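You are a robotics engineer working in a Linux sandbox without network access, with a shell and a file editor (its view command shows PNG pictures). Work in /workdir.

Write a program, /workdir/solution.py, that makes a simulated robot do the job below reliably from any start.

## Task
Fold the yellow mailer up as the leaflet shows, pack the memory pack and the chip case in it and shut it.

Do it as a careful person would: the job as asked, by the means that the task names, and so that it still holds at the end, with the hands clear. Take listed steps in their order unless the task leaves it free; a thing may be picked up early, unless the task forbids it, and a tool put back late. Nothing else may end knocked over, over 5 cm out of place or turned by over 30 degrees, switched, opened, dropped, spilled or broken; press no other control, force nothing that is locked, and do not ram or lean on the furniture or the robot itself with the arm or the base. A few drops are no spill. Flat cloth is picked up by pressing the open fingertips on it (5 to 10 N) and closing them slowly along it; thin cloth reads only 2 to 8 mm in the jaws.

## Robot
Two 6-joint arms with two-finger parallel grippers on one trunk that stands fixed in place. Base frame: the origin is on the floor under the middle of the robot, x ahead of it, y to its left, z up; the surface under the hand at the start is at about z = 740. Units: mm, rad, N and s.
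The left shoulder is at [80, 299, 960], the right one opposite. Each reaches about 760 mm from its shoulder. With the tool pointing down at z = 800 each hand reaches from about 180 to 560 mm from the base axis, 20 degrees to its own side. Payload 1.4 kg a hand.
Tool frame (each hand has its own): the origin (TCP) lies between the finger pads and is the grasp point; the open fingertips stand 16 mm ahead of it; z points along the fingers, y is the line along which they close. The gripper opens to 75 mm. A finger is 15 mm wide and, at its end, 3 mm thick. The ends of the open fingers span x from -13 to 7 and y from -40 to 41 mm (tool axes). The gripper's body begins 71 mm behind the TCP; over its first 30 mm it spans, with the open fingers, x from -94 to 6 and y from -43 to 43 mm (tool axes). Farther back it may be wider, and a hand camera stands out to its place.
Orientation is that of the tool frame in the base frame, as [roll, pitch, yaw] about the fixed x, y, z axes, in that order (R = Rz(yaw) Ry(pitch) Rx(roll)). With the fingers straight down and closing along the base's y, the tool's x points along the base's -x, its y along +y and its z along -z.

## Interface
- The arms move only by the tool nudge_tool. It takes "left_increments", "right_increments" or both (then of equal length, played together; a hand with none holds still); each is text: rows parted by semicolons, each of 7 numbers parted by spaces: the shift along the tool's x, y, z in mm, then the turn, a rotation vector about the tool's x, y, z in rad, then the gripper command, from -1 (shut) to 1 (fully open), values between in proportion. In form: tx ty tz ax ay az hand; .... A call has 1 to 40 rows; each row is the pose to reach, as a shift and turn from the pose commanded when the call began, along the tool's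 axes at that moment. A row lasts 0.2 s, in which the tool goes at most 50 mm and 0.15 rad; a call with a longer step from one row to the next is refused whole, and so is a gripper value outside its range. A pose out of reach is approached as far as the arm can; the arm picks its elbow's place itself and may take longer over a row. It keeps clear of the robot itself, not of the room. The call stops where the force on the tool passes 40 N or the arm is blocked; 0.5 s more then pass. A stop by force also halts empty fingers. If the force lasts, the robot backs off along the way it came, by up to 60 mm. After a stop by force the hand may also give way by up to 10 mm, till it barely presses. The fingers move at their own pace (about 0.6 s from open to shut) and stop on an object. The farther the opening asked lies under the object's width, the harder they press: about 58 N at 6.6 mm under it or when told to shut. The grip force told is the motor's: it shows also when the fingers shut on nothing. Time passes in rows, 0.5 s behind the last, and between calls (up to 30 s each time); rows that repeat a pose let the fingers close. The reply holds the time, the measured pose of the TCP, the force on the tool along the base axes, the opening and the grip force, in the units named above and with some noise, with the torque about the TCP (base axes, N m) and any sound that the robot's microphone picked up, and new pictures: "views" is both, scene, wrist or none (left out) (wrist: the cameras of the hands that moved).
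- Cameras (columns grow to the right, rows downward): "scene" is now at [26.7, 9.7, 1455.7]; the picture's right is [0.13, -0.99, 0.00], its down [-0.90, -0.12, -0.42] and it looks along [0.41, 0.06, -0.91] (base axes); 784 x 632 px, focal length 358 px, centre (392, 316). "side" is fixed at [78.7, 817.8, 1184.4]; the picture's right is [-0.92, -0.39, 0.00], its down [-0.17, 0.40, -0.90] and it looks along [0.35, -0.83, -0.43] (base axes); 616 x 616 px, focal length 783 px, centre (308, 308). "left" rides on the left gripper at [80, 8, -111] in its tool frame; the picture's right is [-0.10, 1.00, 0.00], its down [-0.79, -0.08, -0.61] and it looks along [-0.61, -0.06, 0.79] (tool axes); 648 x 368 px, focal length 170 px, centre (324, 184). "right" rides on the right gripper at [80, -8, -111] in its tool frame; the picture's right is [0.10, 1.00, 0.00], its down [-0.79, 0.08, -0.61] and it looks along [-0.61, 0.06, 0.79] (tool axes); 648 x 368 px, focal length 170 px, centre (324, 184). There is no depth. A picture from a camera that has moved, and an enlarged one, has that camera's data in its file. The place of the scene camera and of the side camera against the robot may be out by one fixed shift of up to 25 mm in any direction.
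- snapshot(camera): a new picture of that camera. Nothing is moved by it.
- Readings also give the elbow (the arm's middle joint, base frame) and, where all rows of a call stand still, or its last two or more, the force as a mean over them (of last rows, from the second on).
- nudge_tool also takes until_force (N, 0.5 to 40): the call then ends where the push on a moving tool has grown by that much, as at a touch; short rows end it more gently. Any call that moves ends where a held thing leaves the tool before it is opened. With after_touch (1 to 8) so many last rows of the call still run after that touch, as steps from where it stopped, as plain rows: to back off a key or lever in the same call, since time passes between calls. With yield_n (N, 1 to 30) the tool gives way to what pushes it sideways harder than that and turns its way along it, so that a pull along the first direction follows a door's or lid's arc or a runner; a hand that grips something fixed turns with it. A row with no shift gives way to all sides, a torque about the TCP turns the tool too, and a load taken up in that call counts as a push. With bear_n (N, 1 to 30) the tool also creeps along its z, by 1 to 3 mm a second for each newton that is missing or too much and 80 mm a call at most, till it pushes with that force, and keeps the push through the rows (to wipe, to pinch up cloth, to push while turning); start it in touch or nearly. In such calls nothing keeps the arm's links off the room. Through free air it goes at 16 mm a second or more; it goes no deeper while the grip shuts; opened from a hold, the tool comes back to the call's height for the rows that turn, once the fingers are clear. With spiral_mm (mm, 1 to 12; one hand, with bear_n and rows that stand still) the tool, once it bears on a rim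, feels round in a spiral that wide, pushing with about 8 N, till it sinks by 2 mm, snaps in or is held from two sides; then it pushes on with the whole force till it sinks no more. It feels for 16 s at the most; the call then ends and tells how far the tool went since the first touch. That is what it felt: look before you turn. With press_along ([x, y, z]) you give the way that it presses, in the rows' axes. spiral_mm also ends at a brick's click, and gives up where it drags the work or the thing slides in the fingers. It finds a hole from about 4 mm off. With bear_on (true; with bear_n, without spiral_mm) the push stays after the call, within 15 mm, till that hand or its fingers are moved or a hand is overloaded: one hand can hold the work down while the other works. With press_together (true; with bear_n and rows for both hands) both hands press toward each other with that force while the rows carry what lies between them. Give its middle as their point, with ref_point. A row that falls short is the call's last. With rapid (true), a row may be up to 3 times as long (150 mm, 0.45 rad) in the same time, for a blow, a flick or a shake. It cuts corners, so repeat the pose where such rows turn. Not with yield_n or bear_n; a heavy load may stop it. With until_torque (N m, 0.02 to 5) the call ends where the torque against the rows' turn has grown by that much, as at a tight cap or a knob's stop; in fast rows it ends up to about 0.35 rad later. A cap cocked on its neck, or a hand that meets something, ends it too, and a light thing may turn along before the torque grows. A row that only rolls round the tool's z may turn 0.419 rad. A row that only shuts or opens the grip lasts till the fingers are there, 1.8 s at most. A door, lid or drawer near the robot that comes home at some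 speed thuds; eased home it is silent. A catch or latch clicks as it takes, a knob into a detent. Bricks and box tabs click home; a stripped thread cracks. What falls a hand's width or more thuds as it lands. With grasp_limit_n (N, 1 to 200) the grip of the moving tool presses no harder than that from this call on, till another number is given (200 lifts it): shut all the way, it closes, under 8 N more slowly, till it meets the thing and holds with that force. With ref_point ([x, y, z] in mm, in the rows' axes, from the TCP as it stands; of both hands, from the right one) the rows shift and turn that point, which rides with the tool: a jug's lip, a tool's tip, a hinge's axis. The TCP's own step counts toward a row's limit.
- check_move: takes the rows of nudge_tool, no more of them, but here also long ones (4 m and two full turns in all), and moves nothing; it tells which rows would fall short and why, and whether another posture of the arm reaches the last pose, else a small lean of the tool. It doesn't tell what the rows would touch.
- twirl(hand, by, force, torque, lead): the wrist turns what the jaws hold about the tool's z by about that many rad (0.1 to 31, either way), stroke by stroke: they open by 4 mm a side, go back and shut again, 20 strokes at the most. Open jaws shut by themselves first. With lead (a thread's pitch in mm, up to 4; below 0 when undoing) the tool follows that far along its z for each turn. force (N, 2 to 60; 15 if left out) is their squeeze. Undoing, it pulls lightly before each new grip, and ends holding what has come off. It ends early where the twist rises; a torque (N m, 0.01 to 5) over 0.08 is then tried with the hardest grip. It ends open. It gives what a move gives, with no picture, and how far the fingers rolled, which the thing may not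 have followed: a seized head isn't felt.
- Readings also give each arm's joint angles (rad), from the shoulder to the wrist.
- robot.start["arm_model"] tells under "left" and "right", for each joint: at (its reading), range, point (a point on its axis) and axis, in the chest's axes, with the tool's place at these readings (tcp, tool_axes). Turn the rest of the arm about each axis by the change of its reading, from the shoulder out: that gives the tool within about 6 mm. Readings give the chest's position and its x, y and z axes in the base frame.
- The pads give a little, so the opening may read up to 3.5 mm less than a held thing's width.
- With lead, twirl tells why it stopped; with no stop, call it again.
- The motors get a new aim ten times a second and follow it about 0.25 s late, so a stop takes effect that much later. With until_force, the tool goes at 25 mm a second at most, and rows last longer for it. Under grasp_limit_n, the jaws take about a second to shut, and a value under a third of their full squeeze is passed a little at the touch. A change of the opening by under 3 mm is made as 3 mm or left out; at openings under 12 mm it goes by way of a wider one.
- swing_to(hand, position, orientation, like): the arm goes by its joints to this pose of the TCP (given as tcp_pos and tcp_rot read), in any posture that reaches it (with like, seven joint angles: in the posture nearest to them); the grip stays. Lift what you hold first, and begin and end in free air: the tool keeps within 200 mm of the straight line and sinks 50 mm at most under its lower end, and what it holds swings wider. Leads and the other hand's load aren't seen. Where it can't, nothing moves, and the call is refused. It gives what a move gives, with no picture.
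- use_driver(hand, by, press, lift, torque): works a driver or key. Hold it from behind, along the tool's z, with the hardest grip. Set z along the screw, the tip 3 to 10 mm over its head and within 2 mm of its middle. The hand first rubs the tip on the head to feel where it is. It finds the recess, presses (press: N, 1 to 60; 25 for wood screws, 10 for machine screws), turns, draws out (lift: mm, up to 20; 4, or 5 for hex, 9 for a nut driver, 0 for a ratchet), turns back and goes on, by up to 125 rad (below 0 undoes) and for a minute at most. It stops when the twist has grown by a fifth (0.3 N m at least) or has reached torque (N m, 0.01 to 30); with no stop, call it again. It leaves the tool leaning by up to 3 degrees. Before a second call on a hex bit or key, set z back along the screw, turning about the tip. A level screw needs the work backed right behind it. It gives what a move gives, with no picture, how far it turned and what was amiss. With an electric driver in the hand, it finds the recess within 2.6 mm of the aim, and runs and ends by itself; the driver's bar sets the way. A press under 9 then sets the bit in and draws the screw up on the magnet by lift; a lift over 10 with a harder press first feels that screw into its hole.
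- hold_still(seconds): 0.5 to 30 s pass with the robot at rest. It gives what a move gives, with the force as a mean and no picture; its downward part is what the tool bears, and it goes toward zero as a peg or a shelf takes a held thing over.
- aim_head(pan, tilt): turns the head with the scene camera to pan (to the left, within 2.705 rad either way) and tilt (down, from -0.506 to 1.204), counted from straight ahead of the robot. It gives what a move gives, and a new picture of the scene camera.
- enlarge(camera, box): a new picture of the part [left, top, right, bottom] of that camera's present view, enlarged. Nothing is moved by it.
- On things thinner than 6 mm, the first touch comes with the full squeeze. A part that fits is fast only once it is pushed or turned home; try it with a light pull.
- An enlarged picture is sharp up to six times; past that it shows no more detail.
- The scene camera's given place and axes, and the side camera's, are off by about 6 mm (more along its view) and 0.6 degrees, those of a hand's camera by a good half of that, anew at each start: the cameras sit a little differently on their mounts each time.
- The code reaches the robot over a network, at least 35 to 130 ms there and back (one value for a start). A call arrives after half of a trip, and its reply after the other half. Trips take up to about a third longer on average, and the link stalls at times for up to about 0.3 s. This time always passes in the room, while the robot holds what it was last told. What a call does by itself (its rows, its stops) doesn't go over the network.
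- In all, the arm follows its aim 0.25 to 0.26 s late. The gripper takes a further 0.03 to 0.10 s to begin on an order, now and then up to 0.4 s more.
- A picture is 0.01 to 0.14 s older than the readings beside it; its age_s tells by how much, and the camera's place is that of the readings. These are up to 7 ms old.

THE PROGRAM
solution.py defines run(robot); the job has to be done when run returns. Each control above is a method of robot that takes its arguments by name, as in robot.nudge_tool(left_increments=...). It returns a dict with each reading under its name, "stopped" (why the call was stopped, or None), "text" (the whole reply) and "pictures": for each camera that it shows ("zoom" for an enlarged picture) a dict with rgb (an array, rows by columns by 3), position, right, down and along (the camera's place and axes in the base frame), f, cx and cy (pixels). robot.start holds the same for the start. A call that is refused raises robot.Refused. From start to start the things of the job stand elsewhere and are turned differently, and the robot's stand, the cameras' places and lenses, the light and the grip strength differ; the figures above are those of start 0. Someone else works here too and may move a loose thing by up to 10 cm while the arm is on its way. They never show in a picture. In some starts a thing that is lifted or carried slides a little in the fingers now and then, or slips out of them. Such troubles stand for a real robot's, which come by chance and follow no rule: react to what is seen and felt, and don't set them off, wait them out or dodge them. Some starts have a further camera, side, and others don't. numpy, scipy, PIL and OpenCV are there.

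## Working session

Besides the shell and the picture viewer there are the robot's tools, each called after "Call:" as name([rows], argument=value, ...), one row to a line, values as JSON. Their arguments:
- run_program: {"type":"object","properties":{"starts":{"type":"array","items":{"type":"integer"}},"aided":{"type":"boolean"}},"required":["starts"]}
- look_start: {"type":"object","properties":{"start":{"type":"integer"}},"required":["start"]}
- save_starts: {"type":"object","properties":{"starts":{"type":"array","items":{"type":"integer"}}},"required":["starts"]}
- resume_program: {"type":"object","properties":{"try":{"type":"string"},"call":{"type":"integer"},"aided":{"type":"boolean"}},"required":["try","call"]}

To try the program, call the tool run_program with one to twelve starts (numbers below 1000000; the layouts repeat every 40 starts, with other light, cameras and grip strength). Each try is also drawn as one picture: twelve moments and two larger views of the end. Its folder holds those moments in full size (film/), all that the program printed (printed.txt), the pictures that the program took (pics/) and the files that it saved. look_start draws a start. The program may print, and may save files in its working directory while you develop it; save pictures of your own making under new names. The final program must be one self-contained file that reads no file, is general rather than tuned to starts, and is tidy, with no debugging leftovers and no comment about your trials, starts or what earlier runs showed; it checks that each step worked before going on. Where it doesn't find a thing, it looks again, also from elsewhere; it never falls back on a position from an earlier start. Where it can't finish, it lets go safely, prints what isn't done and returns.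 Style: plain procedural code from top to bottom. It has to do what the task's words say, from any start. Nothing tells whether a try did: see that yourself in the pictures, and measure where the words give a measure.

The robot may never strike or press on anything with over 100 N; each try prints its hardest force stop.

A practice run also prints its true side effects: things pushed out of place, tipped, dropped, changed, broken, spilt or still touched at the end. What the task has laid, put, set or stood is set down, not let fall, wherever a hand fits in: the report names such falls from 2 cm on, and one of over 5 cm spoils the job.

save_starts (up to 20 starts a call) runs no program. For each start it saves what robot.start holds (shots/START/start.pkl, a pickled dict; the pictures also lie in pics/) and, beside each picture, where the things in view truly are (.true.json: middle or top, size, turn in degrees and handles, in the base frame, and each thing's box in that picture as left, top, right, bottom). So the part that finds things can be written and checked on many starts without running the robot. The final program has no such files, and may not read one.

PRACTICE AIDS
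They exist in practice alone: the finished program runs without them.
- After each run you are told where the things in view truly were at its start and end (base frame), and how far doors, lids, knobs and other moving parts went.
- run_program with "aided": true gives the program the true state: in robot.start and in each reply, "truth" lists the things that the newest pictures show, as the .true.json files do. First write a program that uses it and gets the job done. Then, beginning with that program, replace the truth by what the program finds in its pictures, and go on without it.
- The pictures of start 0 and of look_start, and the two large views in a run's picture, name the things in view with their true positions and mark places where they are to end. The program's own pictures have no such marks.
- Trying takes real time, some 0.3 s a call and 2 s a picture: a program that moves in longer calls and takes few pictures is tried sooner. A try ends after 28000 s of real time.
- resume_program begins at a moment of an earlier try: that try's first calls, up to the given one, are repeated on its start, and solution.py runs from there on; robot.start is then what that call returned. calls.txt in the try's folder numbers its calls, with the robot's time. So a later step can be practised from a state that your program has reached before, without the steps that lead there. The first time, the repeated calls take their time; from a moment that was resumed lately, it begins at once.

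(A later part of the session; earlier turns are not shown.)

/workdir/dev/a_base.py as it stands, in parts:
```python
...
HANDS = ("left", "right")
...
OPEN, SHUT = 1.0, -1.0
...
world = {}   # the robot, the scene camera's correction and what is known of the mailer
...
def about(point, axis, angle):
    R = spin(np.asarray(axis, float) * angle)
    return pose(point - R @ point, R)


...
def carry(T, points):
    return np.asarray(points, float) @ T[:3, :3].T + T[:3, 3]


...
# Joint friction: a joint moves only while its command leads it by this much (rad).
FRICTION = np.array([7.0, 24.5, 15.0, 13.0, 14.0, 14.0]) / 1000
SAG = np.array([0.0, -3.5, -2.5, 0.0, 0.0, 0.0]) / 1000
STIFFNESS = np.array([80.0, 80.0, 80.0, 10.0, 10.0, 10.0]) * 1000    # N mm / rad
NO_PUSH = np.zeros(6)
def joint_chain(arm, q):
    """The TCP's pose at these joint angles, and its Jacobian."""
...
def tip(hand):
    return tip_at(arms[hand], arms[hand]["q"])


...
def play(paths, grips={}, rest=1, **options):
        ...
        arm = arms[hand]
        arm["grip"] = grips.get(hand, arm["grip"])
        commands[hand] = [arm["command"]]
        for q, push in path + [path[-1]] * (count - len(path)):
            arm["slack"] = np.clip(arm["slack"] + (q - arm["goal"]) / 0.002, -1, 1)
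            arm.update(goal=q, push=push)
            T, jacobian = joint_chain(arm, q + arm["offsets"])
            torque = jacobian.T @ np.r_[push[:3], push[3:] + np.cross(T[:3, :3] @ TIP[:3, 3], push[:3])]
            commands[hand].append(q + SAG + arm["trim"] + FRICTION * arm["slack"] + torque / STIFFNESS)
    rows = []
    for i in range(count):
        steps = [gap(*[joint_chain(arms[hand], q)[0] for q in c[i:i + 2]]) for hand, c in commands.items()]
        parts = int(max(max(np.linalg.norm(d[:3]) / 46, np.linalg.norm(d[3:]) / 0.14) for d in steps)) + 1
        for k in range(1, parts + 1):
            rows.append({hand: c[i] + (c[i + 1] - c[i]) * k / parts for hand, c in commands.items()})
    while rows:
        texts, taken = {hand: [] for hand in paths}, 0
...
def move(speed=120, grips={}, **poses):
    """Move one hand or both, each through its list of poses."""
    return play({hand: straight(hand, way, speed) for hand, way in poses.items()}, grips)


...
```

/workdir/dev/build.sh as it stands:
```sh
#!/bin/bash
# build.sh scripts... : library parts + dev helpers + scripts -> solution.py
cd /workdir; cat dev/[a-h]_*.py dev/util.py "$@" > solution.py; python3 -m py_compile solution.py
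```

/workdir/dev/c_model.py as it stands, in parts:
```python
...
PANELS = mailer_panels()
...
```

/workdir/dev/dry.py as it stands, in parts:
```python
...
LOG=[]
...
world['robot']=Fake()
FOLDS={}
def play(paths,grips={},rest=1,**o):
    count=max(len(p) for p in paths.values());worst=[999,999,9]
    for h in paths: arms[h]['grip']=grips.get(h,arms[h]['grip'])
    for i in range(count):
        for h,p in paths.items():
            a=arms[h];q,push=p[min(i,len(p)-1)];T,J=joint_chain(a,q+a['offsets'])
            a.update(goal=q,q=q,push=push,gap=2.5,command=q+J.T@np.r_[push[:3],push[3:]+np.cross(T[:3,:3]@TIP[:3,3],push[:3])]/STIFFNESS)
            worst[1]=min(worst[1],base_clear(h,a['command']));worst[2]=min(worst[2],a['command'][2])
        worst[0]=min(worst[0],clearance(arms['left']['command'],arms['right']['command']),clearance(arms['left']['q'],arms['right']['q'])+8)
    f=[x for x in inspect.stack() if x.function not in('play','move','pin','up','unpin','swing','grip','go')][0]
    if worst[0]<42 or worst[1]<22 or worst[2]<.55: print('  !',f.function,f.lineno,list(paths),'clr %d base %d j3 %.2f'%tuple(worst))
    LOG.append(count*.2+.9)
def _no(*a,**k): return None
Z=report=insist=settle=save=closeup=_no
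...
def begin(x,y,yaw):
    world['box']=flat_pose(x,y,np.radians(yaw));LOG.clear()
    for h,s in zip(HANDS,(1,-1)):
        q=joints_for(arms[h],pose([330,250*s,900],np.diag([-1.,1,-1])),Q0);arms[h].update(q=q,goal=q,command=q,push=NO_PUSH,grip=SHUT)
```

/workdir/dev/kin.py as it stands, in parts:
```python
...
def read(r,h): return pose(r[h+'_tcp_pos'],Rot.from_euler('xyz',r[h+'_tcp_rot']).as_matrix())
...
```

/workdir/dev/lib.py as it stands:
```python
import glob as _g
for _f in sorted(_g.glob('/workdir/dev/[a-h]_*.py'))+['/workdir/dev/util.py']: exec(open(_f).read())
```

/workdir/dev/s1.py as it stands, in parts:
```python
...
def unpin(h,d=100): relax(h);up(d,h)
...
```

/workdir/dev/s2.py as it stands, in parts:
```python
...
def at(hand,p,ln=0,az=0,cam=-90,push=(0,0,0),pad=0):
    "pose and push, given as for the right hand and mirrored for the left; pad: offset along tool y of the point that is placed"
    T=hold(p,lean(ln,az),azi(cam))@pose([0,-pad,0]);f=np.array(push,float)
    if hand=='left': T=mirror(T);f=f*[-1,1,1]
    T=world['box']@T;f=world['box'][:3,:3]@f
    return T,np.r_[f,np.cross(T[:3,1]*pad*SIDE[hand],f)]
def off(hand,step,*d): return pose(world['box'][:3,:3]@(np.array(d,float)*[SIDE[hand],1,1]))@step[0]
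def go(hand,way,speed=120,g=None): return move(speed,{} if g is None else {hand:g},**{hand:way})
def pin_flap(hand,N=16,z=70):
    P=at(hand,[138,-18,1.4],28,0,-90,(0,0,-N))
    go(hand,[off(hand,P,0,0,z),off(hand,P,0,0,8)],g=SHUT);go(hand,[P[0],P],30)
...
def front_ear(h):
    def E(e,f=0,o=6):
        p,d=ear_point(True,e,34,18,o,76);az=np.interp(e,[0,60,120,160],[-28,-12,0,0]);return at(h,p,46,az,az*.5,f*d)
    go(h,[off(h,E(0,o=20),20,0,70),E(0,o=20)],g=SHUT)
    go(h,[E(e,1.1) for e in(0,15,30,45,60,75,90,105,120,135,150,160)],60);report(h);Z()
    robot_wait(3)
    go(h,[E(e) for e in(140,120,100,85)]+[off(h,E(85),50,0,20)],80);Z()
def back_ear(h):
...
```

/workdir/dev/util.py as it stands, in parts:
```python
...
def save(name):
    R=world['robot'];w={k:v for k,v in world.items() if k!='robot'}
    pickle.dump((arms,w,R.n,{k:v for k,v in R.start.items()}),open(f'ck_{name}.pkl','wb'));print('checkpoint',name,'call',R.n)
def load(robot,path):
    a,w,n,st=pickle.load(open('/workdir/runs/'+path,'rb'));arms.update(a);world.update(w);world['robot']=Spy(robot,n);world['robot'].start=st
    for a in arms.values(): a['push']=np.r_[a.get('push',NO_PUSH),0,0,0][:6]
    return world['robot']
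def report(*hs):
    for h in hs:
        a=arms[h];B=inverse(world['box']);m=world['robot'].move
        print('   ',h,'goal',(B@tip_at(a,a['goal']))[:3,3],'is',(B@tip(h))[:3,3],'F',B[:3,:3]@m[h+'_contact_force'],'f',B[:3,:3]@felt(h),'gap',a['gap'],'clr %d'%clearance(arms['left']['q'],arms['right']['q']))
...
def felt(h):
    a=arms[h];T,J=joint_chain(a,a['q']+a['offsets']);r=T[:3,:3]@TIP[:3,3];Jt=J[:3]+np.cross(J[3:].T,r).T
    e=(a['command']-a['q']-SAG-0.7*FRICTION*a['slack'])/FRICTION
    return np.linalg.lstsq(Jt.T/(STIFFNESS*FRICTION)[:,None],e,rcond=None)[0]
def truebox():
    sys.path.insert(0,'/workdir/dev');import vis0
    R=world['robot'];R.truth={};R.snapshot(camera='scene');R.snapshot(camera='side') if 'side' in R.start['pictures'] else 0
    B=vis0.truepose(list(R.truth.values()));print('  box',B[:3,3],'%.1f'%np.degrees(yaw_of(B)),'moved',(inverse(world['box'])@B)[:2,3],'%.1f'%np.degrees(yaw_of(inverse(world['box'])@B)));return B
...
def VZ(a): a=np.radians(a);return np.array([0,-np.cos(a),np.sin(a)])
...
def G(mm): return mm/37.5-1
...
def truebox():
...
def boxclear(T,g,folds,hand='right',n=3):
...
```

Call:
run_program(starts=[3,14,30])

```text
start 3: the program ran to its end; ended at 181 s after 45 calls; force stops 0; side effects: none; picture: runs/054_start3/film.png
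truly, at the start (base frame, mm): yellow mailer middle [456.0, -36.0, 741.0], turned -83.0 degrees; memory pack middle [476.0, 263.0, 748.0], turned 97.0 degrees; yellow mailer inside top [460.0, -35.0, 743.0], turned -83.0 degrees; chip case middle [499.0, -374.0, 748.0], turned 36.0 degrees; yellow mailer left inner wall middle [434.0, 148.0, 741.0], turned to -0.0 degrees (shut 90.0, open 0.0); yellow mailer right inner wall middle [479.0, -220.0, 741.0], turned to -0.0 degrees (shut 90.0, open 0.0)
truly, at the end (base frame, mm): yellow mailer middle [456.0, -36.0, 741.0], turned -83.0 degrees; memory pack middle [476.0, 263.0, 748.0], turned 97.0 degrees; yellow mailer inside top [460.0, -35.0, 743.0], turned -83.0 degrees; chip case middle [499.0, -374.0, 748.0], turned 36.0 degrees; yellow mailer right front ear middle [391.0, -155.0, 741.0], turned to -0.0 degrees (shut 90.0, open 0.0); yellow mailer right wall top middle [475.0, -188.0, 741.0], turned to -0.0 degrees (shut 90.0, open 0.0); yellow mailer left inner wall middle [434.0, 148.0, 741.0], turned to -0.0 degrees (shut 90.0, open 0.0); yellow mailer right inner wall middle [479.0, -220.0, 741.0], turned to -0.0 degrees (shut 90.0, open 0.0); yellow mailer right outer wall middle [471.0, -155.0, 741.0], turned to -0.0 degrees (shut 90.0, open 0.0); yellow mailer left wall top middle [438.0, 117.0, 741.0], turned to -0.0 degrees (shut 90.0, open 0.0); yellow mailer left outer wall middle [442.0, 84.0, 741.0], turned to -0.0 degrees (shut 90.0, open 0.0); yellow mailer right back ear middle [549.0, -135.0, 741.0], turned to 0.0 degrees (shut 90.0, open 0.0); yellow mailer left front ear middle [364.0, 64.0, 741.0], turned to -0.0 degrees (shut 90.0, open 0.0); yellow mailer left back ear middle [522.0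, 83.0, 741.0], turned to 0.0 degrees (shut 90.0, open 0.0); yellow mailer front wall middle [376.0, -46.0, 741.0], turned to 0.0 degrees (shut 90.0, open 0.0); yellow mailer back wall middle [537.0, -26.0, 741.0], turned to -0.0 degrees (shut 90.0, open 0.0)
truly, parts that move: yellow mailer left inner wall turns from 90 (shut) to 0 (open) degrees: -0 at the start, -0 to -0 on the way, -0 at the end; yellow mailer right inner wall turns from 90 (shut) to 0 (open) degrees: -0 at the start, -0 to -0 on the way, -0 at the end; yellow mailer right front ear turns from 90 (shut) to 0 (open) degrees: -0 at the start, -0 to -0 on the way, -0 at the end; yellow mailer right wall top turns from 90 (shut) to 0 (open) degrees: -0 at the start, -0 to -0 on the way, -0 at the end; yellow mailer right outer wall turns from 90 (shut) to 0 (open) degrees: -0 at the start, -0 to -0 on the way, -0 at the end; yellow mailer left wall top turns from 90 (shut) to 0 (open) degrees: -0 at the start, -0 to -0 on the way, -0 at the end; yellow mailer left front ear turns from 90 (shut) to 0 (open) degrees: -0 at the start, -0 to -0 on the way, -0 at the end; yellow mailer left outer wall turns from 90 (shut) to 0 (open) degrees: -0 at the start, -0 to -0 on the way, -0 at the end

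start 14: the program ran to its end; ended at 185 s after 45 calls; force stops 0; side effects: none; picture: runs/054_start14/film.png
truly, at the start (base frame, mm): yellow mailer middle [349.0, 57.0, 741.0], turned -70.0 degrees; memory pack middle [398.0, 359.0, 748.0], turned 29.0 degrees; yellow mailer inside top [353.0, 58.0, 743.0], turned -70.0 degrees; chip case middle [363.0, -221.0, 748.0], turned -4.0 degrees; yellow mailer right front ear middle [312.0, -74.0, 741.0], turned to -0.0 degrees (shut 90.0, open 0.0); yellow mailer right outer wall middle [390.0, -57.0, 741.0], turned to -0.0 degrees (shut 90.0, open 0.0); yellow mailer right wall top middle [402.0, -87.0, 741.0], turned to -0.0 degrees (shut 90.0, open 0.0); yellow mailer right inner wall middle [413.0, -117.0, 741.0], turned to -0.0 degrees (shut 90.0, open 0.0); yellow mailer front wall middle [273.0, 29.0, 741.0], turned to 0.0 degrees (shut 90.0, open 0.0); yellow mailer left inner wall middle [285.0, 230.0, 741.0], turned to -0.0 degrees (shut 90.0, open 0.0); yellow mailer left wall top middle [296.0, 200.0, 741.0], turned to -0.0 degrees (shut 90.0, open 0.0); yellow mailer right back ear middle [461.0, -19.0, 741.0], turned to 0.0 degrees (shut 90.0, open 0.0); yellow mailer left outer wall middle [307.0, 170.0, 741.0], turned to -0.0 degrees (shut 90.0, open 0.0); yellow mailer left back ear middle [386.0, 187.0, 741.0], turned to 0.0 degrees (shut 90.0, open 0.0); yellow mailer left front ear middle [236.0, 132.0, 741.0], turned to -0.0 degrees (shut 90.0, open 0.0); yellow mailer left lid wing middle [465.0, 207.0, 741.0], turned to 0.0 degrees (shut 90.0, open 0.0)
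truly, at the end (base frame, mm): yellow mailer middle [349.0, 57.0, 741.0], turned -70.0 degrees; memory pack middle [398.0, 359.0, 748.0], turned 29.0 degrees; yellow mailer inside top [353.0, 58.0, 743.0], turned -70.0 degrees; chip case middle [363.0, -221.0, 748.0], turned -4.0 degrees; yellow mailer left back ear middle [386.0, 187.0, 741.0], turned to 0.0 degrees (shut 90.0, open 0.0); yellow mailer left lid wing middle [465.0, 207.0, 741.0], turned to 0.0 degrees (shut 90.0, open 0.0); yellow mailer right inner wall middle [413.0, -117.0, 741.0], turned to -0.0 degrees (shut 90.0, open 0.0); yellow mailer back wall middle [425.0, 85.0, 741.0], turned to -0.0 degrees (shut 90.0, open 0.0); yellow mailer lid middle [499.0, 112.0, 741.0], turned to -0.0 degrees (shut 90.0, open 0.0); yellow mailer right wall top middle [402.0, -87.0, 741.0], turned to -0.0 degrees (shut 90.0, open 0.0); yellow mailer left outer wall middle [307.0, 170.0, 741.0], turned to -0.0 degrees (shut 90.0, open 0.0); yellow mailer left wall top middle [296.0, 200.0, 741.0], turned to -0.0 degrees (shut 90.0, open 0.0); yellow mailer right outer wall middle [390.0, -57.0, 741.0], turned to -0.0 degrees (shut 90.0, open 0.0); yellow mailer left inner wall middle [285.0, 230.0, 741.0], turned to -0.0 degrees (shut 90.0, open 0.0); yellow mailer tuck flap middle [570.0, 138.0, 741.0], turned to -0.0 degrees (shut 90.0, open 0.0); yellow mailer right front ear middle [312.0, -74.0, 741.0], turned to -0.0 degrees (shut 90.0, open 0.0)
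truly, parts that move: yellow mailer right front ear turns from 90 (shut) to 0 (open) degrees: -0 at the start, -0 to -0 on the way, -0 at the end; yellow mailer right outer wall turns from 90 (shut) to 0 (open) degrees: -0 at the start, -0 to -0 on the way, -0 at the end; yellow mailer right wall top turns from 90 (shut) to 0 (open) degrees: -0 at the start, -0 to -0 on the way, -0 at the end; yellow mailer right inner wall turns from 90 (shut) to 0 (open) degrees: -0 at the start, -0 to -0 on the way, -0 at the end; yellow mailer front wall turns from 90 (shut) to 0 (open) degrees: 0 at the start, 0 to 0 on the way, 0 at the end; yellow mailer left inner wall turns from 90 (shut) to 0 (open) degrees: -0 at the start, -0 to -0 on the way, -0 at the end; yellow mailer left wall top turns from 90 (shut) to 0 (open) degrees: -0 at the start, -0 to -0 on the way, -0 at the end; yellow mailer right back ear turns from 90 (shut) to 0 (open) degrees: 0 at the start, 0 to 0 on the way, 0 at the end

start 30: the program ran to its end; ended at 180 s after 45 calls; force stops 0; side effects: none; picture: runs/054_start30/film.png
truly, at the start (base frame, mm): yellow mailer middle [411.0, 12.0, 741.0], turned -91.0 degrees; memory pack middle [436.0, 406.0, 748.0], turned -146.0 degrees; yellow mailer inside top [415.0, 12.0, 743.0], turned -91.0 degrees; chip case middle [517.0, -214.0, 748.0], turned 15.0 degrees; yellow mailer right inner wall middle [408.0, -173.0, 741.0], turned to -0.0 degrees (shut 90.0, open 0.0); yellow mailer right wall top middle [408.0, -141.0, 741.0], turned to -0.0 degrees (shut 90.0, open 0.0); yellow mailer left inner wall middle [414.0, 198.0, 741.0], turned to -0.0 degrees (shut 90.0, open 0.0); yellow mailer right outer wall middle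 [409.0, -108.0, 741.0], turned to -0.0 degrees (shut 90.0, open 0.0); yellow mailer right front ear middle [330.0, -96.0, 741.0], turned to -0.0 degrees (shut 90.0, open 0.0)
truly, at the end (base frame, mm): yellow mailer middle [411.0, 12.0, 741.0], turned -91.0 degrees; memory pack middle [436.0, 406.0, 748.0], turned -146.0 degrees; yellow mailer inside top [415.0, 12.0, 743.0], turned -91.0 degrees; chip case middle [517.0, -214.0, 748.0], turned 15.0 degrees; yellow mailer right inner wall middle [408.0, -173.0, 741.0], turned to -0.0 degrees (shut 90.0, open 0.0); yellow mailer right wall top middle [408.0, -141.0, 741.0], turned to -0.0 degrees (shut 90.0, open 0.0); yellow mailer left inner wall middle [414.0, 198.0, 741.0], turned to -0.0 degrees (shut 90.0, open 0.0); yellow mailer left wall top middle [413.0, 166.0, 741.0], turned to -0.0 degrees (shut 90.0, open 0.0); yellow mailer right outer wall middle [409.0, -108.0, 741.0], turned to -0.0 degrees (shut 90.0, open 0.0); yellow mailer left outer wall middle [413.0, 133.0, 741.0], turned to -0.0 degrees (shut 90.0, open 0.0); yellow mailer right back ear middle [489.0, -99.0, 741.0], turned to 0.0 degrees (shut 90.0, open 0.0); yellow mailer left back ear middle [492.0, 121.0, 741.0], turned to 0.0 degrees (shut 90.0, open 0.0); yellow mailer left front ear middle [333.0, 123.0, 741.0], turned to -0.0 degrees (shut 90.0, open 0.0); yellow mailer right front ear middle [330.0, -96.0, 741.0], turned to -0.0 degrees (shut 90.0, open 0.0); yellow mailer right lid wing middle [570.0, -91.0, 741.0], turned to 0.0 degrees (shut 90.0, open 0.0); yellow mailer left lid wing middle [573.0, 111.0, 741.0], turned to 0.0 degrees (shut 90.0, open 0.0)
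truly, parts that move: yellow mailer right inner wall turns from 90 (shut) to 0 (open) degrees: -0 at the start, -0 to -0 on the way, -0 at the end; yellow mailer right wall top turns from 90 (shut) to 0 (open) degrees: -0 at the start, -0 to -0 on the way, -0 at the end; yellow mailer left inner wall turns from 90 (shut) to 0 (open) degrees: -0 at the start, -0 to -0 on the way, -0 at the end; yellow mailer right outer wall turns from 90 (shut) to 0 (open) degrees: -0 at the start, -0 to -0 on the way, -0 at the end; yellow mailer right front ear turns from 90 (shut) to 0 (open) degrees: -0 at the start, -0 to -0 on the way, -0 at the end; yellow mailer left wall top turns from 90 (shut) to 0 (open) degrees: -0 at the start, -0 to -0 on the way, -0 at the end; yellow mailer left front ear turns from 90 (shut) to 0 (open) degrees: -0 at the start, -0 to -0 on the way, -0 at the end; yellow mailer left outer wall turns from 90 (shut) to 0 (open) degrees: -0 at the start, -0 to -0 on the way, -0 at the end
```

```bash
cd /workdir; cat > /tmp/t.py <<'E'
exec(open('/workdir/dev/off.py').read())
def grav(a,q):
    "gravity torque about each joint for point masses at the elbow, the wrist and the hand (N m per kg)"
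    T=np.eye(4);P=[];A=[]
    for ax,pt,an in zip(a['axes'],a['points'],q-a['at']):
        P.append(carry(T,pt));A.append(T[:3,:3]@ax);T=T@about(pt,ax,an)
    T=T@a['tcp'];M=[(P[2],2),(P[3],3),(carry(T,[-15,0,-110]),6)]
    return np.array([[np.cross(p-P[j],[0,0,9.81e-3])@A[j] if j<n else 0 for j in range(6)] for p,n in M])
np.set_printoptions(precision=2)
for st in(3,14,30):
    D,AR=pickle.load(open(f'/workdir/runs/054_start{st}/fr.pkl','rb'))
    for h in HANDS:
        d=[x for x in D if x[0]==h];e=np.array([x[1]-x[2] for x in d])*1000;s=np.sign([x[3] for x in d]);G=np.array([grav(AR[h],x[2]) for x in d]);k=np.array([x[4] for x in d])
        print(st,h,'now rms',np.sqrt(((e-1000*(SAG+FRICTION*s))**2).mean(0)))
        for j in range(6):
            g=G[:,:,j]@[1.6,.9,1.0]
            X=np.c_[s[:,j],s[:,j]*abs(g),g,np.ones(len(g)),s[:,j]*(k<3)] if j else np.c_[s[:,j],s[:,j]*0,g*0,np.ones(len(g)),s[:,j]*(k<3)]
            c=np.linalg.lstsq(X,e[:,j],rcond=None)[0];print('   j',j+1,c,'rms %.1f'%np.std(X@c-e[:,j]),'g %.1f..%.1f'%(g.min(),g.max()))
E
python3 /tmp/t.py
```

```text
3 left now rms [2.57 8.44 6.04 5.77 3.32 3.4 ]
   j 1 [ 5.81  0.    0.   -0.26 -0.97] rms 2.1 g 0.0..0.0
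   j 2 [ 4.75  2.16  0.43  1.86 -3.2 ] rms 2.9 g -11.5..-2.6
   j 3 [  5.56   2.54  -4.02 -22.34  -1.98] rms 5.2 g -5.1..-3.6
   j 4 [15.2   2.88  0.79 -0.99  2.51] rms 4.3 g -0.8..0.6
   j 5 [14.51  7.45  4.02 -0.73  0.19] rms 2.4 g -0.4..0.3
   j 6 [12.7  -3.21  7.34  0.81  2.26] rms 2.8 g -0.1..0.2
3 right now rms [2.65 8.07 5.81 5.73 3.01 3.77]
   j 1 [ 6.9   0.    0.   -0.17 -2.51] rms 2.3 g 0.0..0.0
   j 2 [ 7.57  1.81  0.45  0.31 -5.41] rms 3.7 g -11.5..-2.6
   j 3 [10.37  1.6   0.7   1.26 -3.18] rms 5.3 g -5.1..-3.6
   j 4 [13.57  9.13  1.78 -2.2   1.68] rms 4.0 g -0.8..0.6
   j 5 [11.57 10.03  2.73 -0.64 -0.53] rms 2.4 g -0.4..0.3
   j 6 [16.69 -3.64  0.08  0.82  0.63] rms 2.8 g -0.1..0.2
14 left now rms [2.46 6.16 6.09 5.79 3.97 3.55]
   j 1 [ 7.68  0.    0.   -0.83 -1.78] rms 2.2 g 0.0..0.0
   j 2 [10.9   1.67  0.62  1.28 -3.91] rms 3.3 g -11.6..-2.6
   j 3 [11.36  1.13  1.    2.5  -4.39] rms 5.7 g -5.1..-3.6
   j 4 [16.46  0.36 -3.3  -0.98 -1.98] rms 4.3 g -0.8..0.6
   j 5 [12.86 12.01  6.48 -1.58  0.04] rms 2.6 g -0.4..0.3
   j 6 [16.61 -4.43  8.65 -0.51  1.37] rms 2.2 g -0.1..0.2
14 right now rms [2.95 6.67 5.47 4.54 3.3  3.98]
   j 1 [ 7.54  0.    0.    0.38 -1.12] rms 2.9 g 0.0..0.0
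   j 2 [ 8.95  1.74  0.24 -0.26 -2.64] rms 3.0 g -11.5..-2.7
   j 3 [  5.65   2.31  -1.28 -10.03  -3.47] rms 4.9 g -5.1..-3.6
   j 4 [14.02  1.32 -0.92  0.75  0.47] rms 4.2 g -0.8..0.6
   j 5 [12.42  8.84  8.02  0.27  0.52] rms 2.7 g -0.4..0.3
   j 6 [10.71 -0.29 -0.12 -0.33  2.24] rms 2.6 g -0.1..0.2
30 left now rms [2.57 7.96 5.11 4.29 3.72 3.77]
   j 1 [ 6.96  0.    0.   -0.72 -2.69] rms 2.2 g 0.0..0.0
   j 2 [ 6.31  1.89  0.38  0.53 -2.9 ] rms 3.1 g -11.5..-2.6
   j 3 [16.58 -0.13  2.71  7.87 -1.15] rms 4.7 g -5.1..-3.6
   j 4 [10.49  5.54 -2.96 -0.14  1.74] rms 4.0 g -0.8..0.6
   j 5 [12.   17.81  2.52 -1.17 -0.05] rms 2.6 g -0.4..0.3
   j 6 [ 17.46 -12.49   4.23   1.27   0.39] rms 2.5 g -0.1..0.2
30 right now rms [2.64 5.49 5.   4.93 2.75 3.64]
   j 1 [ 7.77  0.    0.    0.49 -2.13] rms 2.4 g 0.0..0.0
   j 2 [12.28  1.4   0.59  0.22 -3.45] rms 2.8 g -11.6..-2.7
   j 3 [19.31 -0.76  2.15  9.22 -2.08] rms 4.3 g -5.1..-3.6
   j 4 [16.23  1.72 -2.21 -1.45 -4.44] rms 3.0 g -0.8..0.6
   j 5 [12.72 11.51 -1.03 -0.95 -0.64] rms 2.2 g -0.4..0.3
   j 6 [11.44  0.82 -1.64  0.04  2.12] rms 2.9 g -0.1..0.2
```

```bash
cd /workdir; cat >> /tmp/t.py <<'E'
print('pooled');E=[];S=[];GG=[];K=[];JJ=[];V=[];Q=[]
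for st in(3,14,30):
    D,AR=pickle.load(open(f'/workdir/runs/054_start{st}/fr.pkl','rb'))
    for x in D: E.append((x[1]-x[2])*1000);S.append(np.sign(x[3]));GG.append(grav(AR[x[0]],x[2]));K.append(x[4]);JJ.append(joint_chain(AR[x[0]],x[2])[1][:3]);V.append(x[3]/x[4]/.2);Q.append(x[2])
E,S,GG,K,JJ,V,Q=map(np.array,(E,S,GG,K,JJ,V,Q));R=E*0
for j in range(6):
    g=GG[:,:,j]@[1.6,.9,1.0];s=S[:,j]
    X=np.c_[s,s*abs(g),g,np.ones(len(g)),s*(K==2),s*(K==3)];c=np.linalg.lstsq(X,E[:,j],rcond=None)[0];R[:,j]=E[:,j]-X@c
    print(j+1,c,'rms',[round(R[K==k,j].std(),1) for k in(2,3,7)],'cross',np.linalg.lstsq(S,R[:,j],rcond=None)[0])
for k in(2,3,7): print(k,'mm rms new',np.sqrt((np.einsum('nij,nj->ni',JJ,R/1000)[K==k]**2).mean(0)),'old',np.sqrt((np.einsum('nij,nj->ni',JJ,E/1000-SAG-FRICTION*S)[K==k]**2).mean(0)))
# same target in different starts: is the residual repeatable?
n=len(E)//3;print([round(np.corrcoef(R[:n,j],R[n:2*n,j])[0,1],2) for j in range(6)],[round(np.corrcoef(R[::2,j],R[1::2,j])[0,1],2) for j in range(6)])
E
python3 /tmp/t.py | sed -n '/pooled/,$p'
```

```text
pooled
1 [ 7.91  0.    0.   -0.39 -2.75 -1.77] rms [np.float64(2.6), np.float64(2.6), np.float64(2.1)] cross [-0.09 -0.15 -0.05 -0.02  0.28  0.36]
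2 [ 8.77  1.81  0.38  0.25 -4.09 -1.19] rms [np.float64(4.0), np.float64(3.6), np.float64(3.0)] cross [-0.42  0.16 -0.44  0.01 -0.59 -0.01]
3 [ 8.14  2.04  0.97  1.69 -3.48 -1.76] rms [np.float64(5.6), np.float64(6.1), np.float64(4.5)] cross [ 0.29 -1.57  0.46 -0.31 -0.47 -0.41]
4 [14.42  3.41 -1.19 -0.83 -0.09 -0.18] rms [np.float64(4.3), np.float64(4.7), np.float64(4.4)] cross [-0.11  0.3  -0.29 -0.16  0.63 -0.04]
5 [12.35 11.54  3.47 -0.87  0.21  0.65] rms [np.float64(2.7), np.float64(2.8), np.float64(2.6)] cross [ 0.16 -0.63  0.15  0.02  0.03  0.23]
6 [13.97 -3.46  2.92  0.34  1.76  0.59] rms [np.float64(3.2), np.float64(3.4), np.float64(3.9)] cross [-0.27 -0.15 -0.1  -0.1   0.2   0.15]
2 mm rms new [1.18 0.99 1.43] old [1.6  1.38 3.36]
3 mm rms new [1.13 0.81 1.18] old [1.26 0.92 1.87]
7 mm rms new [0.95 0.63 0.89] old [0.98 0.71 1.98]
[np.float64(0.12), np.float64(-0.02), np.float64(0.12), np.float64(0.1), np.float64(0.29), np.float64(-0.32)] [np.float64(0.19), np.float64(0.06), np.float64(0.1), np.float64(0.14), np.float64(0.28), np.float64(-0.39)]
```

```bash
cd /workdir; cat >> /tmp/t.py <<'E'
print('simple');np.set_printoptions(precision=4)
g=-GG[:,:,1]@[1.6,.9,1.0];X=np.c_[-JJ[:,2,1],np.sin(Q[:,1]),np.ones(len(g))];c=np.linalg.lstsq(X,g,rcond=None)[0];print(c,np.std(X@c-g))
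X=np.c_[-JJ[:,2,1],np.sin(Q[:,1])];c=np.linalg.lstsq(X,g,rcond=None)[0];print(c,np.std(X@c-g))
g=X@c;m=K>2
for j in range(6):
    X=np.c_[S[:,j],np.ones(len(g))] if j!=1 else np.c_[S[:,j],S[:,j]*g,g]
    c=np.linalg.lstsq(X[m],E[m,j],rcond=None)[0];print(j+1,c,np.std(X[m]@c-E[m,j]))
E
python3 /tmp/t.py | sed -n '/simple/,$p'
```

```text
simple
[0.0053 7.8498 3.1267] 0.16052014004305357
[0.0156 6.8213] 0.5717333082442417
1 [7.0835 0.0467] 2.427975277560144
2 [10.2478  1.5515 -0.4056] 3.5637881312922377
3 [16.4211 -3.2088] 5.354970093269651
4 [15.538  -0.6502] 4.5991497781936035
5 [14.759  -1.2114] 2.95255222100343
6 [13.9759  0.6233] 3.716110698561551
```

```bash
cd /workdir; python3 - <<'E'
s=open('dev/a_base.py').read()
s=s.replace('''FRICTION = np.array([7.0, 24.5, 15.0, 13.0, 14.0, 14.0]) / 1000
SAG = np.array([0.0, -3.5, -2.5, 0.0, 0.0, 0.0]) / 1000
''','''FRICTION = np.array([7.0, 16.5, 16.0, 15.0, 14.5, 14.0]) / 1000
FRICTION_AT_REACH = np.array([0.0, 15.0, 0.0, 0.0, 0.0, 0.0]) / 1000
SAG = np.array([0.0, -3.2, -3.2, -0.6, -1.0, 0.5]) / 1000
''')
s=s.replace('''            commands[hand].append(q + SAG + arm["trim"] + FRICTION * arm["slack"] + torque / STIFFNESS)''','''            friction = (FRICTION + FRICTION_AT_REACH * np.sin(q[1])) * arm["slack"]
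            commands[hand].append(q + SAG + arm["trim"] + friction + torque / STIFFNESS)''')
open('dev/a_base.py','w').write(s)
s=open('dev/util.py').read()
s=s.replace("e=(a['command']-a['q']-SAG-0.7*FRICTION*a['slack'])/FRICTION","e=(a['command']-a['q']-SAG-0.7*(FRICTION+FRICTION_AT_REACH*np.sin(a['q'][1]))*a['slack'])/FRICTION")
open('dev/util.py','w').write(s)
s=open('dev/s2.py').read()
s=s.replace("go(h,[off(h,E(0,o=20),20,0,70),E(0,o=20)],g=SHUT)","go(h,[off(h,E(0,o=16),20,0,70),off(h,E(0,o=16),0,0,15)],g=SHUT)").replace("go(h,[E(e,1.1) for e in(0,15,30","go(h,[off(h,E(0,o=16),0,0,5)]+[E(e,1.1) for e in(0,15,30")
open('dev/s2.py','w').write(s)
E
cat > dev/x2.py <<'E'
def run(robot):
    robot=load(robot,'051_start3/ck_e.pkl')
    pin_flap('right',z=25);unpin('left',60);world['box']=truebox()
    front_ear('left');back_ear('left');world['box']=truebox();save('f')
E
dev/build.sh dev/s1.py dev/s2.py dev/x2.py
```

```text
(no output)
```

Call:
resume_program(try="051_start3", call=179, aided=true)

```text
start 3: the program ran to its end; ended at 362 s after 29 calls; force stops 0; side effects: mailer right side is still touched; picture: runs/055_start3/film.png
truly, at the start (base frame, mm): yellow mailer middle [456.0, -36.0, 741.0], turned -83.0 degrees; memory pack middle [476.0, 263.0, 748.0], turned 97.0 degrees; yellow mailer inside top [460.0, -35.0, 743.0], turned -83.0 degrees; chip case middle [499.0, -374.0, 748.0], turned 36.0 degrees; yellow mailer left inner wall middle [434.0, 148.0, 741.0], turned to -0.0 degrees (shut 90.0, open 0.0); yellow mailer right inner wall middle [479.0, -220.0, 741.0], turned to -0.0 degrees (shut 90.0, open 0.0)
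truly, at the end (base frame, mm): yellow mailer middle [389.0, 11.0, 742.0], turned -84.0 degrees; memory pack middle [472.0, 275.0, 748.0], turned 95.0 degrees; yellow mailer inside top [393.0, 11.0, 743.0], turned -84.0 degrees; chip case middle [499.0, -374.0, 748.0], turned 36.0 degrees; yellow mailer right wall top middle [405.0, -142.0, 741.0], turned to 0.9 degrees (shut 90.0, open 0.0); yellow mailer right outer wall middle [401.0, -109.0, 741.0], turned to -0.1 degrees (shut 90.0, open 0.0); yellow mailer right inner wall middle [408.0, -174.0, 742.0], turned to -0.1 degrees (shut 90.0, open 0.0); yellow mailer right front ear middle [357.0, -81.0, 776.0], turned to 89.6 degrees (shut 90.0, open 0.0); yellow mailer left wall top middle [374.0, 163.0, 742.0], turned to 1.1 degrees (shut 90.0, open 0.0); yellow mailer left inner wall middle [370.0, 195.0, 742.0], turned to -0.0 degrees (shut 90.0, open 0.0); yellow mailer left outer wall middle [377.0, 130.0, 742.0], turned to 0.0 degrees (shut 90.0, open 0.0); yellow mailer left back ear middle [424.0, 102.0, 777.0], turned to 88.9 degrees (shut 90.0, open 0.0); yellow mailer right back ear middle [442.0, -71.0, 777.0], turned to 91.4 degrees (shut 90.0, open 0.0); yellow mailer left front ear middle [340.0, 94.0, 776.0], turned to 88.9 degrees (shut 90.0, open 0.0); yellow mailer left lid wing middle [479.0, 121.0, 839.0], turned to 0.2 degrees (shut 90.0, open 0.0); yellow mailer right lid wing middle [494.0, -79.0, 842.0], turned to 17.7 degrees (shut 90.0, open 0.0)
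truly, parts that move: yellow mailer left inner wall turns from 90 (shut) to 0 (open) degrees: -0 at the start, -0 to -0 on the way, -0 at the end; yellow mailer right inner wall turns from 90 (shut) to 0 (open) degrees: -0 at the start, -0.1 to -0 on the way, -0.1 at the end; yellow mailer left wall top turns from 90 (shut) to 0 (open) degrees: 1.1 at the start, 1.1 to 1.1 on the way, 1.1 at the end; yellow mailer left outer wall turns from 90 (shut) to 0 (open) degrees: -0.1 at the start, -0.1 to -0 on the way, 0 at the end; yellow mailer left front ear turns from 90 (shut) to 0 (open) degrees: -0.5 at the start, -0.5 to 155.2 on the way, 88.9 at the end; yellow mailer right wall top turns from 90 (shut) to 0 (open) degrees: 0.8 at the start, 0.8 to 0.9 on the way, 0.9 at the end; yellow mailer right back ear turns from 90 (shut) to 0 (open) degrees: 91.5 at the start, 91.4 to 91.5 on the way, 91.4 at the end; yellow mailer right outer wall turns from 90 (shut) to 0 (open) degrees: 0 at the start, -0.1 to 2 on the way, -0.1 at the end
  box [389.   10.3 741.4] -84.3 tilt 0 moved [ 1.1 -1.8] -0.9 res 0.3
    left goal [-57.6 -39.1  21.6] is [-60.  -44.4  19.2] F [-0.6  5.  -0.6] f [ 1.7 -0.2 -2.2] gap 0.0 clr 187
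  Z187 bw=62.7 fw=68.3 lbe=-1.1 lfe=155 lwt=1.1 rbe=91.4 rfe=89.7 rwt=0.8
  Z190 lbe=-1.1 lfe=88.9 lwt=1.1 rbe=91.4 rfe=89.7 rlw=17.7 rwt=0.8
    left goal [-115.8   38.5   26.6] is [-115.1   35.8   26.3] F [-3.1  7.4 -4.4] f [ 1.1 -0.2 -0.3] gap 0.0 clr 260
  Z193 bw=76.9 lbe=42.5 lfe=88.9 lwt=1.1 rbe=91.4 rfe=89.6 row=2 rwt=0.8
    left goal [-84.5  24.5  30.6] is [-84.2  23.5  31.9] F [-2.   5.5 -4.9] f [ 2.4  1.4 -0.9] gap 0.0 clr 227
  Z195 bw=74.7 lbe=99.5 lfe=88.9 lwt=1.1 rbe=91.4 rfe=89.6 rwt=0.8
  Z197 bw=67.6 lbe=53.2 lfe=88.9 lwt=1.1 rbe=91.4 rfe=89.6 rwt=0.9
    left goal [-93.5  24.9  30.5] is [-92.8  23.5  30.2] F [-3.4 -2.6 -1. ] f [ 1.7  1.3 -2. ] gap 0.0 clr 208
  Z199 bw=66.4 lbe=90.6 lfe=88.9 lwt=1.1 rbe=91.4 rfe=89.6 rwt=0.9
    left goal [-67.7  30.4  28.9] is [-66.5  32.7  30.1] F [-4.5 -4.8  2. ] f [ 0.4  0.4 -1. ] gap 0.0 clr 169
  Z201 bw=66.3 lbe=133.6 lfe=88.9 lwt=1.1 lid=0.8 rbe=91.4 rfe=89.6 rwt=0.9
    left goal [-57.6  41.   25.9] is [-52.8  44.4  29.9] F [-4.4 -5.1  2.9] f [-0.6  0.2 -0.4] gap 0.0 clr 144
  Z203 bw=62.9 lbe=155.8 lfe=88.9 lwt=1.1 lid=0.8 rbe=91.4 rfe=89.6 rwt=0.9
  Z206 lbe=88.9 lfe=88.9 lwt=1.1 rbe=91.4 rfe=89.6 rlw=17.7 rwt=0.9
  box [389.   10.7 741.4] -84.3 tilt 0 moved [-0.3  0. ] 0.0 res 0.3
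checkpoint f call 208
```

```bash
cd /workdir
cat >> dev/s2.py <<'E'
def UZ(a): a=np.radians(a);return np.array([np.cos(a),0,np.sin(a)])
def both(way,speed=120,g=None): return move(speed,{} if g is None else dict(left=g,right=g),**{h:way(h) for h in HANDS})
def nudge_walls(h):
    B=lambda w,f=0:at(h,np.array([76,51.5,0])+32*VZ(180-w)+6*VZ(270-w),55,0,-95,f*VZ(90-w))
    go(h,[off(h,B(48),60,-50,25),off(h,B(48),55,0,10),B(48)],g=SHUT);go(h,[B(60),B(75,.7),B(90,1.2),B(95,1.5)],60);report(h);Z()
    go(h,[B(75),off(h,B(70),60,0,10),off(h,B(70),70,-90,70)]);Z()
    F=lambda w,f=0:at(h,np.array([55,-51.5,0])+48*VZ(w)+4.5*VZ(w-90),20,-10,0,f*VZ(w+90))
    go(h,[off(h,F(48),0,0,45),F(48)]);go(h,[F(60),F(75,.4),F(90,.9),F(95,1.2)],60);report(h);Z()
    go(h,[F(70),off(h,F(70),0,0,45),off(h,F(70),90,40,45)]);Z()
OUT=np.array([90.8,0,0])
def lift_flaps(N=6):
    g=50
    A=lambda h,a,N,Ft:at(h,OUT+125*UZ(a)+[0,0,-1.4],8,0,-90,-N*UZ(a+4*min(a/15,1))+Ft*UZ(a+90),-g/2)
    S=lambda h,f=0:at(h,[225,0,-1.4],8,0,-90,(0,0,-f),-g/2)
    both(lambda h:[off(h,S(h),0,0,50),off(h,S(h),0,0,10)],g=G(g))
    both(lambda h:[S(h),S(h,3)],30);report(*HANDS)
    both(lambda h:[A(h,0,N,-3)],30);report(*HANDS);Z()
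    both(lambda h:[A(h,0,N,0),A(h,5,N,.4),A(h,10,N,.8),A(h,15,N,1.2),A(h,25,N-.5,1.5),A(h,38,N-1.5,1.5)],70);report(*HANDS);Z()
    both(lambda h:[A(h,28,3,.5),A(h,18,1,0),A(h,15,0,0),off(h,A(h,15,0,0),20,0,0)],70);Z()
def raise_flaps():
    P=lambda h,a,f=0:at(h,OUT+108*UZ(a)+5*UZ(a-90),np.interp(a,[10,90],[52,35]),0,-90,f*UZ(a+90))
    both(lambda h:[off(h,P(h,8),45,0,25),off(h,P(h,8),35,0,3)],g=SHUT)
    for s in((8,20,35),(50,65,80,90)):
        both(lambda h:[P(h,a,1.3*(a>15)) for a in s],60);report(*HANDS);Z()
E
cat > dev/x2.py <<'E'
def run(robot):
    robot=load(robot,'055_start3/ck_f.pkl')
    nudge_walls('left');unpin('right',60);world['box']=truebox();save('g')
    lift_flaps();world['box']=truebox();save('h');raise_flaps();save('i')
E
python3 - <<'E'
s=open('/workdir/dev/dry.py').read()
s=s.replace("worst=[999,999,9]","worst=[999,999,9];near={}")
s=s.replace("        worst[0]=min(","""            if FOLDS:
                for x in boxclear(tip(h),(a['grip']+1)*37.5,FOLDS,h,6).split():
                    k,d=x.split(':');d=tuple(map(int,d.split('@')))
                    if d[0]<8 and k not in SKIP: near[k]=min(near.get(k,(99,0)),d)
        worst[0]=min(""")
s=s.replace("    LOG.append","    if near: print('  near',f.function,f.lineno,near)\n    LOG.append").replace("FOLDS={}","FOLDS={};SKIP=['table']").replace("'grip','go'","'grip','go','both'")
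s+='''
def state(skip='',**k):
    SKIP[1:]=[a+b for b in skip.split() for a in('','l','r')]
    for n,v in k.items():
        n=n.replace('_',' ')
        if n in PANELS: FOLDS[n]=v
        else: FOLDS['left '+n]=FOLDS['right '+n]=v
'''
open('/workdir/dev/dry.py','w').write(s)
E
cat > /tmp/t.py <<'E'
exec(open('/workdir/dev/off.py').read())
for f in('s1','s2','dry'): exec(compile(open('/workdir/dev/%s.py'%f).read(),f,'exec'))
ZS=Z
for x,y,yaw in((389,11,-84),):
    begin(x,y,yaw);pin_flap('right');state(front=68,back=63,front_ear=90,back_ear=90,wing=18);nudge_walls('left');unpin('right',60);state('o t i',front=85,back=85);lift_flaps();raise_flaps();print(sum(LOG))
E
python3 /tmp/t.py; dev/build.sh dev/s1.py dev/s2.py dev/x2.py
```

```text
  near nudge_walls 41 {'back': (2, 16), 'lbe': (2, 16), 'lw': (-2, 97)}
  near nudge_walls 41 {'lbe': (-3, 16), 'back': (-3, 16), 'lw': (-2, 97)}
  near nudge_walls 42 {'lbe': (-3, 16), 'lw': (-2, 97), 'back': (-1, 16)}
  near nudge_walls 44 {'front': (-2, 1)}
  near nudge_walls 45 {'front': (-2, 1)}
  near lift_flaps 51 {'lw': (-1, 66)}
  near lift_flaps 54 {'lw': (5, 56), 'rw': (5, 56)}
  near raise_flaps 60 {'lw': (0, 46), 'rw': (0, 46)}
42.300000000000004
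```

```bash
cd /workdir; python3 - <<'E'
s=open('dev/s2.py').read()
s=s.replace("A=lambda h,a,N,Ft:at(h,OUT+125*UZ(a)+[0,0,-1.4],8,0,-90","A=lambda h,a,N,Ft:at(h,OUT+125*UZ(a)+[0,0,-1.4],8+a/5,0,-90")
s=s.replace("at(h,OUT+108*UZ(a)+5*UZ(a-90),np.interp(a,[10,90],[52,35]),0,-90,","at(h,OUT+108*UZ(a)+5*UZ(a-90)+[0,-8,0],np.interp(a,[10,90],[52,38]),np.interp(a,[10,90],[-5,-28]),-100,")
s=s.replace("6*VZ(270-w),55,0,-95","6*VZ(270-w),58,8,-90")
s=s.replace("off(h,F(70),90,40,45)","off(h,F(70),130,20,45)")
open('dev/s2.py','w').write(s)
E
python3 /tmp/t.py; dev/build.sh dev/s1.py dev/s2.py dev/x2.py
```

```text
  near nudge_walls 41 {'lw': (1, 97), 'back': (4, 16), 'lbe': (4, 16)}
  near nudge_walls 41 {'back': (-3, 16), 'lbe': (-3, 16), 'lw': (-2, 97)}
  near nudge_walls 42 {'lbe': (-3, 16), 'back': (-3, 16), 'lw': (1, 97)}
  near nudge_walls 44 {'front': (-2, 1)}
  near nudge_walls 45 {'front': (-2, 1)}
  near lift_flaps 51 {'lw': (5, 66)}
42.5
```

Call:
resume_program(try="055_start3", call=208, aided=true)

```text
start 3: the program ran to its end; ended at 408 s after 28 calls; force stops 0; side effects: none; picture: runs/056_start3/film.png
truly, at the start (base frame, mm): yellow mailer middle [456.0, -36.0, 741.0], turned -83.0 degrees; memory pack middle [476.0, 263.0, 748.0], turned 97.0 degrees; yellow mailer inside top [460.0, -35.0, 743.0], turned -83.0 degrees; chip case middle [499.0, -374.0, 748.0], turned 36.0 degrees; yellow mailer left inner wall middle [434.0, 148.0, 741.0], turned to -0.0 degrees (shut 90.0, open 0.0); yellow mailer right inner wall middle [479.0, -220.0, 741.0], turned to -0.0 degrees (shut 90.0, open 0.0)
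truly, at the end (base frame, mm): yellow mailer middle [416.0, 19.0, 790.0], turned -81.0 degrees; memory pack middle [472.0, 275.0, 748.0], turned 95.0 degrees; yellow mailer inside top [418.0, 20.0, 787.0], turned -81.0 degrees; chip case middle [499.0, -374.0, 748.0], turned 36.0 degrees; yellow mailer left front ear middle [419.0, 109.0, 833.0], turned to 88.1 degrees (shut 90.0, open 0.0); yellow mailer right front ear middle [448.0, -65.0, 833.0], turned to 88.9 degrees (shut 90.0, open 0.0); yellow mailer left outer wall middle [400.0, 138.0, 792.0], turned to 9.1 degrees (shut 90.0, open 0.0); yellow mailer right outer wall middle [445.0, -96.0, 794.0], turned to 20.9 degrees (shut 90.0, open 0.0); yellow mailer left wall top middle [401.0, 171.0, 793.0], turned to 9.5 degrees (shut 90.0, open 0.0); yellow mailer right wall top middle [461.0, -124.0, 798.0], turned to 8.5 degrees (shut 90.0, open 0.0); yellow mailer front wall middle [423.0, 20.0, 853.0], turned to 79.0 degrees (shut 90.0, open 0.0); yellow mailer left inner wall middle [405.0, 202.0, 797.0], turned to 1.0 degrees (shut 90.0, open 0.0); yellow mailer right inner wall middle [481.0, -149.0, 803.0], turned to 1.2 degrees (shut 90.0, open 0.0); yellow mailer left back ear middle [446.0, 113.0, 764.0], turned to 88.3 degrees (shut 90.0, open 0.0); yellow mailer right back ear middle [475.0, -59.0, 764.0], turned to 90.9 degrees (shut 90.0, open 0.0); yellow mailer back wall middle [462.0, 27.0, 741.0], turned to 70.1 degrees (shut 90.0, open 0.0)
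truly, parts that move: yellow mailer left inner wall turns from 90 (shut) to 0 (open) degrees: -0 at the start, -0.1 to 14.5 on the way, 1 at the end; yellow mailer right inner wall turns from 90 (shut) to 0 (open) degrees: -0 at the start, -0.1 to 14.4 on the way, 1.2 at the end; yellow mailer left wall top turns from 90 (shut) to 0 (open) degrees: 1.1 at the start, 0.7 to 26.1 on the way, 9.5 at the end; yellow mailer left outer wall turns from 90 (shut) to 0 (open) degrees: -0.1 at the start, -0.1 to 20.2 on the way, 9.1 at the end; yellow mailer left front ear turns from 90 (shut) to 0 (open) degrees: -0.5 at the start, -0.5 to 155.2 on the way, 88.1 at the end; yellow mailer right wall top turns from 90 (shut) to 0 (open) degrees: 0.8 at the start, 0.8 to 23.9 on the way, 8.5 at the end; yellow mailer right back ear turns from 90 (shut) to 0 (open) degrees: 91.5 at the start, 90.9 to 91.5 on the way, 90.9 at the end; yellow mailer right outer wall turns from 90 (shut) to 0 (open) degrees: 0 at the start, -0.1 to 20.9 on the way, 20.9 at the end
    left goal [-76.   54.7  32.4] is [-77.4  56.   30.9] F [-1.   7.  -3.3] f [ 0.2 -2.4 -0.1] gap 0.0 clr 231
  Z211 bw=91.8 lbe=88.8 lfe=88.8 lwt=0.8 lid=0.6 rbe=91.4 rfe=89.6 rwt=0.9
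  Z213 lbe=88.8 lfe=88.8 llw=0.3 lwt=0.8 rbe=91.4 rfe=89.6 rlw=17.7 rwt=0.9
    left goal [-55.  -51.8  48.2] is [-55.4 -54.4  45.8] F [-3.9 -7.7  0.7] f [-0.8  0.8  1. ] gap 0.0 clr 144
  Z216 bw=77 fw=92.7 lbe=88.8 lfe=88.8 lwt=0.8 rbe=91.4 rfe=89.6 rlw=17.7 row=0.8 rwt=0.9
  Z218 fw=79.1 lbe=88.8 lfe=88.8 lwt=0.8 rbe=91.4 rfe=89.6 rlw=17.7 rwt=0.9
  box [389.   10.  741.4] -84.2 tilt 0 moved [ 0.7 -0.1] 0.0 res 0.3
checkpoint g call 221
    left goal [-200.2   -0.     2.1] is [-202.7   -1.1    2.2] F [0.3 1.5 9.3] f [ 0.8 -0.1 -5. ] gap 49.6 clr 337
    right goal [200.2  -0.    2.1] is [200.7  -1.9   1.7] F [-0.6  1.1  7.8] f [-0.3  0.  -3.9] gap 49.4 clr 337
    left goal [-191.    -0.     2.1] is [-190.3   -2.     2.4] F [-8.4 -6.9  6.7] f [ 6.3  0.1 -3.6] gap 50.2 clr 312
    right goal [191.   -0.    2.1] is [187.6  -1.    2.4] F [ 8.  -8.3  4.8] f [-5.9  0.3 -3.5] gap 50.0 clr 312
  Z225 lbe=88.8 lfe=88.8 llw=0.3 lwt=0.7 rbe=91.3 rfe=89.6 rlw=17.6 rwt=0.8
    left goal [-165.2   -0.    82.3] is [-156.9    2.9   83.1] F [-3.4 -0.9 -4. ] f [ 2.5 -0.5  0. ] gap 49.8 clr 260
    right goal [165.2  -0.   82.3] is [155.1   1.3  81.8] F [ 2.9 -0.8 -3.5] f [-2.2 -0.3  1.1] gap 49.8 clr 260
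  Z227 lbe=88.8 lfe=88.8 liw=14.5 llw=0.3 low=20.2 lwt=26.1 rbe=91.3 rfe=89.5 riw=14.4 rlw=17.6 row=20.7 rwt=23.9
  Z229 lbe=88.7 lfe=88.8 liw=1.1 llw=0.3 low=5.4 lwt=9.7 rbe=91.3 rfe=89.5 riw=1.1 rlw=17.6 row=5.6 rwt=8.4
  box [389.   10.7 741.4] -84.3 tilt 0 moved [-0.7  0.1] -0.0 res 0.3
checkpoint h call 231
    left goal [-182.1   -8.    57.9] is [-180.9   -7.1   63.4] F [-3.3  5.  -2.1] f [ 1.9  0.3 -1.1] gap 0.0 clr 355
    right goal [182.1  -8.   57.9] is [180.6  -6.5  61.8] F [ 4.6  5.8 -2. ] f [-1.2  0.1 -0.5] gap 0.0 clr 355
  Z234 lbe=88.7 lfe=88.7 liw=8.4 llw=0.3 low=19.7 lwt=20.3 rbe=91.2 rfe=89.4 riw=8.3 rlw=17.6 row=20.3 rwt=18.2
    left goal [-95.8  -8.  108. ] is [-90.7  -8.6 114. ] F [-2.  -1.1 -3.6] f [ 0.9  0.6 -1.2] gap 0.0 clr 178
    right goal [ 95.8  -8.  108. ] is [ 89.7 -10.1 110.2] F [ 0.6  5.6 -1.7] f [0.4 0.1 0.4] gap 0.0 clr 178
  Z236 bw=70.1 fw=79 lbe=88.3 lfe=88.1 liw=1 low=9.1 lwt=9.5 rbe=90.9 rfe=88.9 riw=1.2 row=20.9 rwt=8.5
checkpoint i call 236
```

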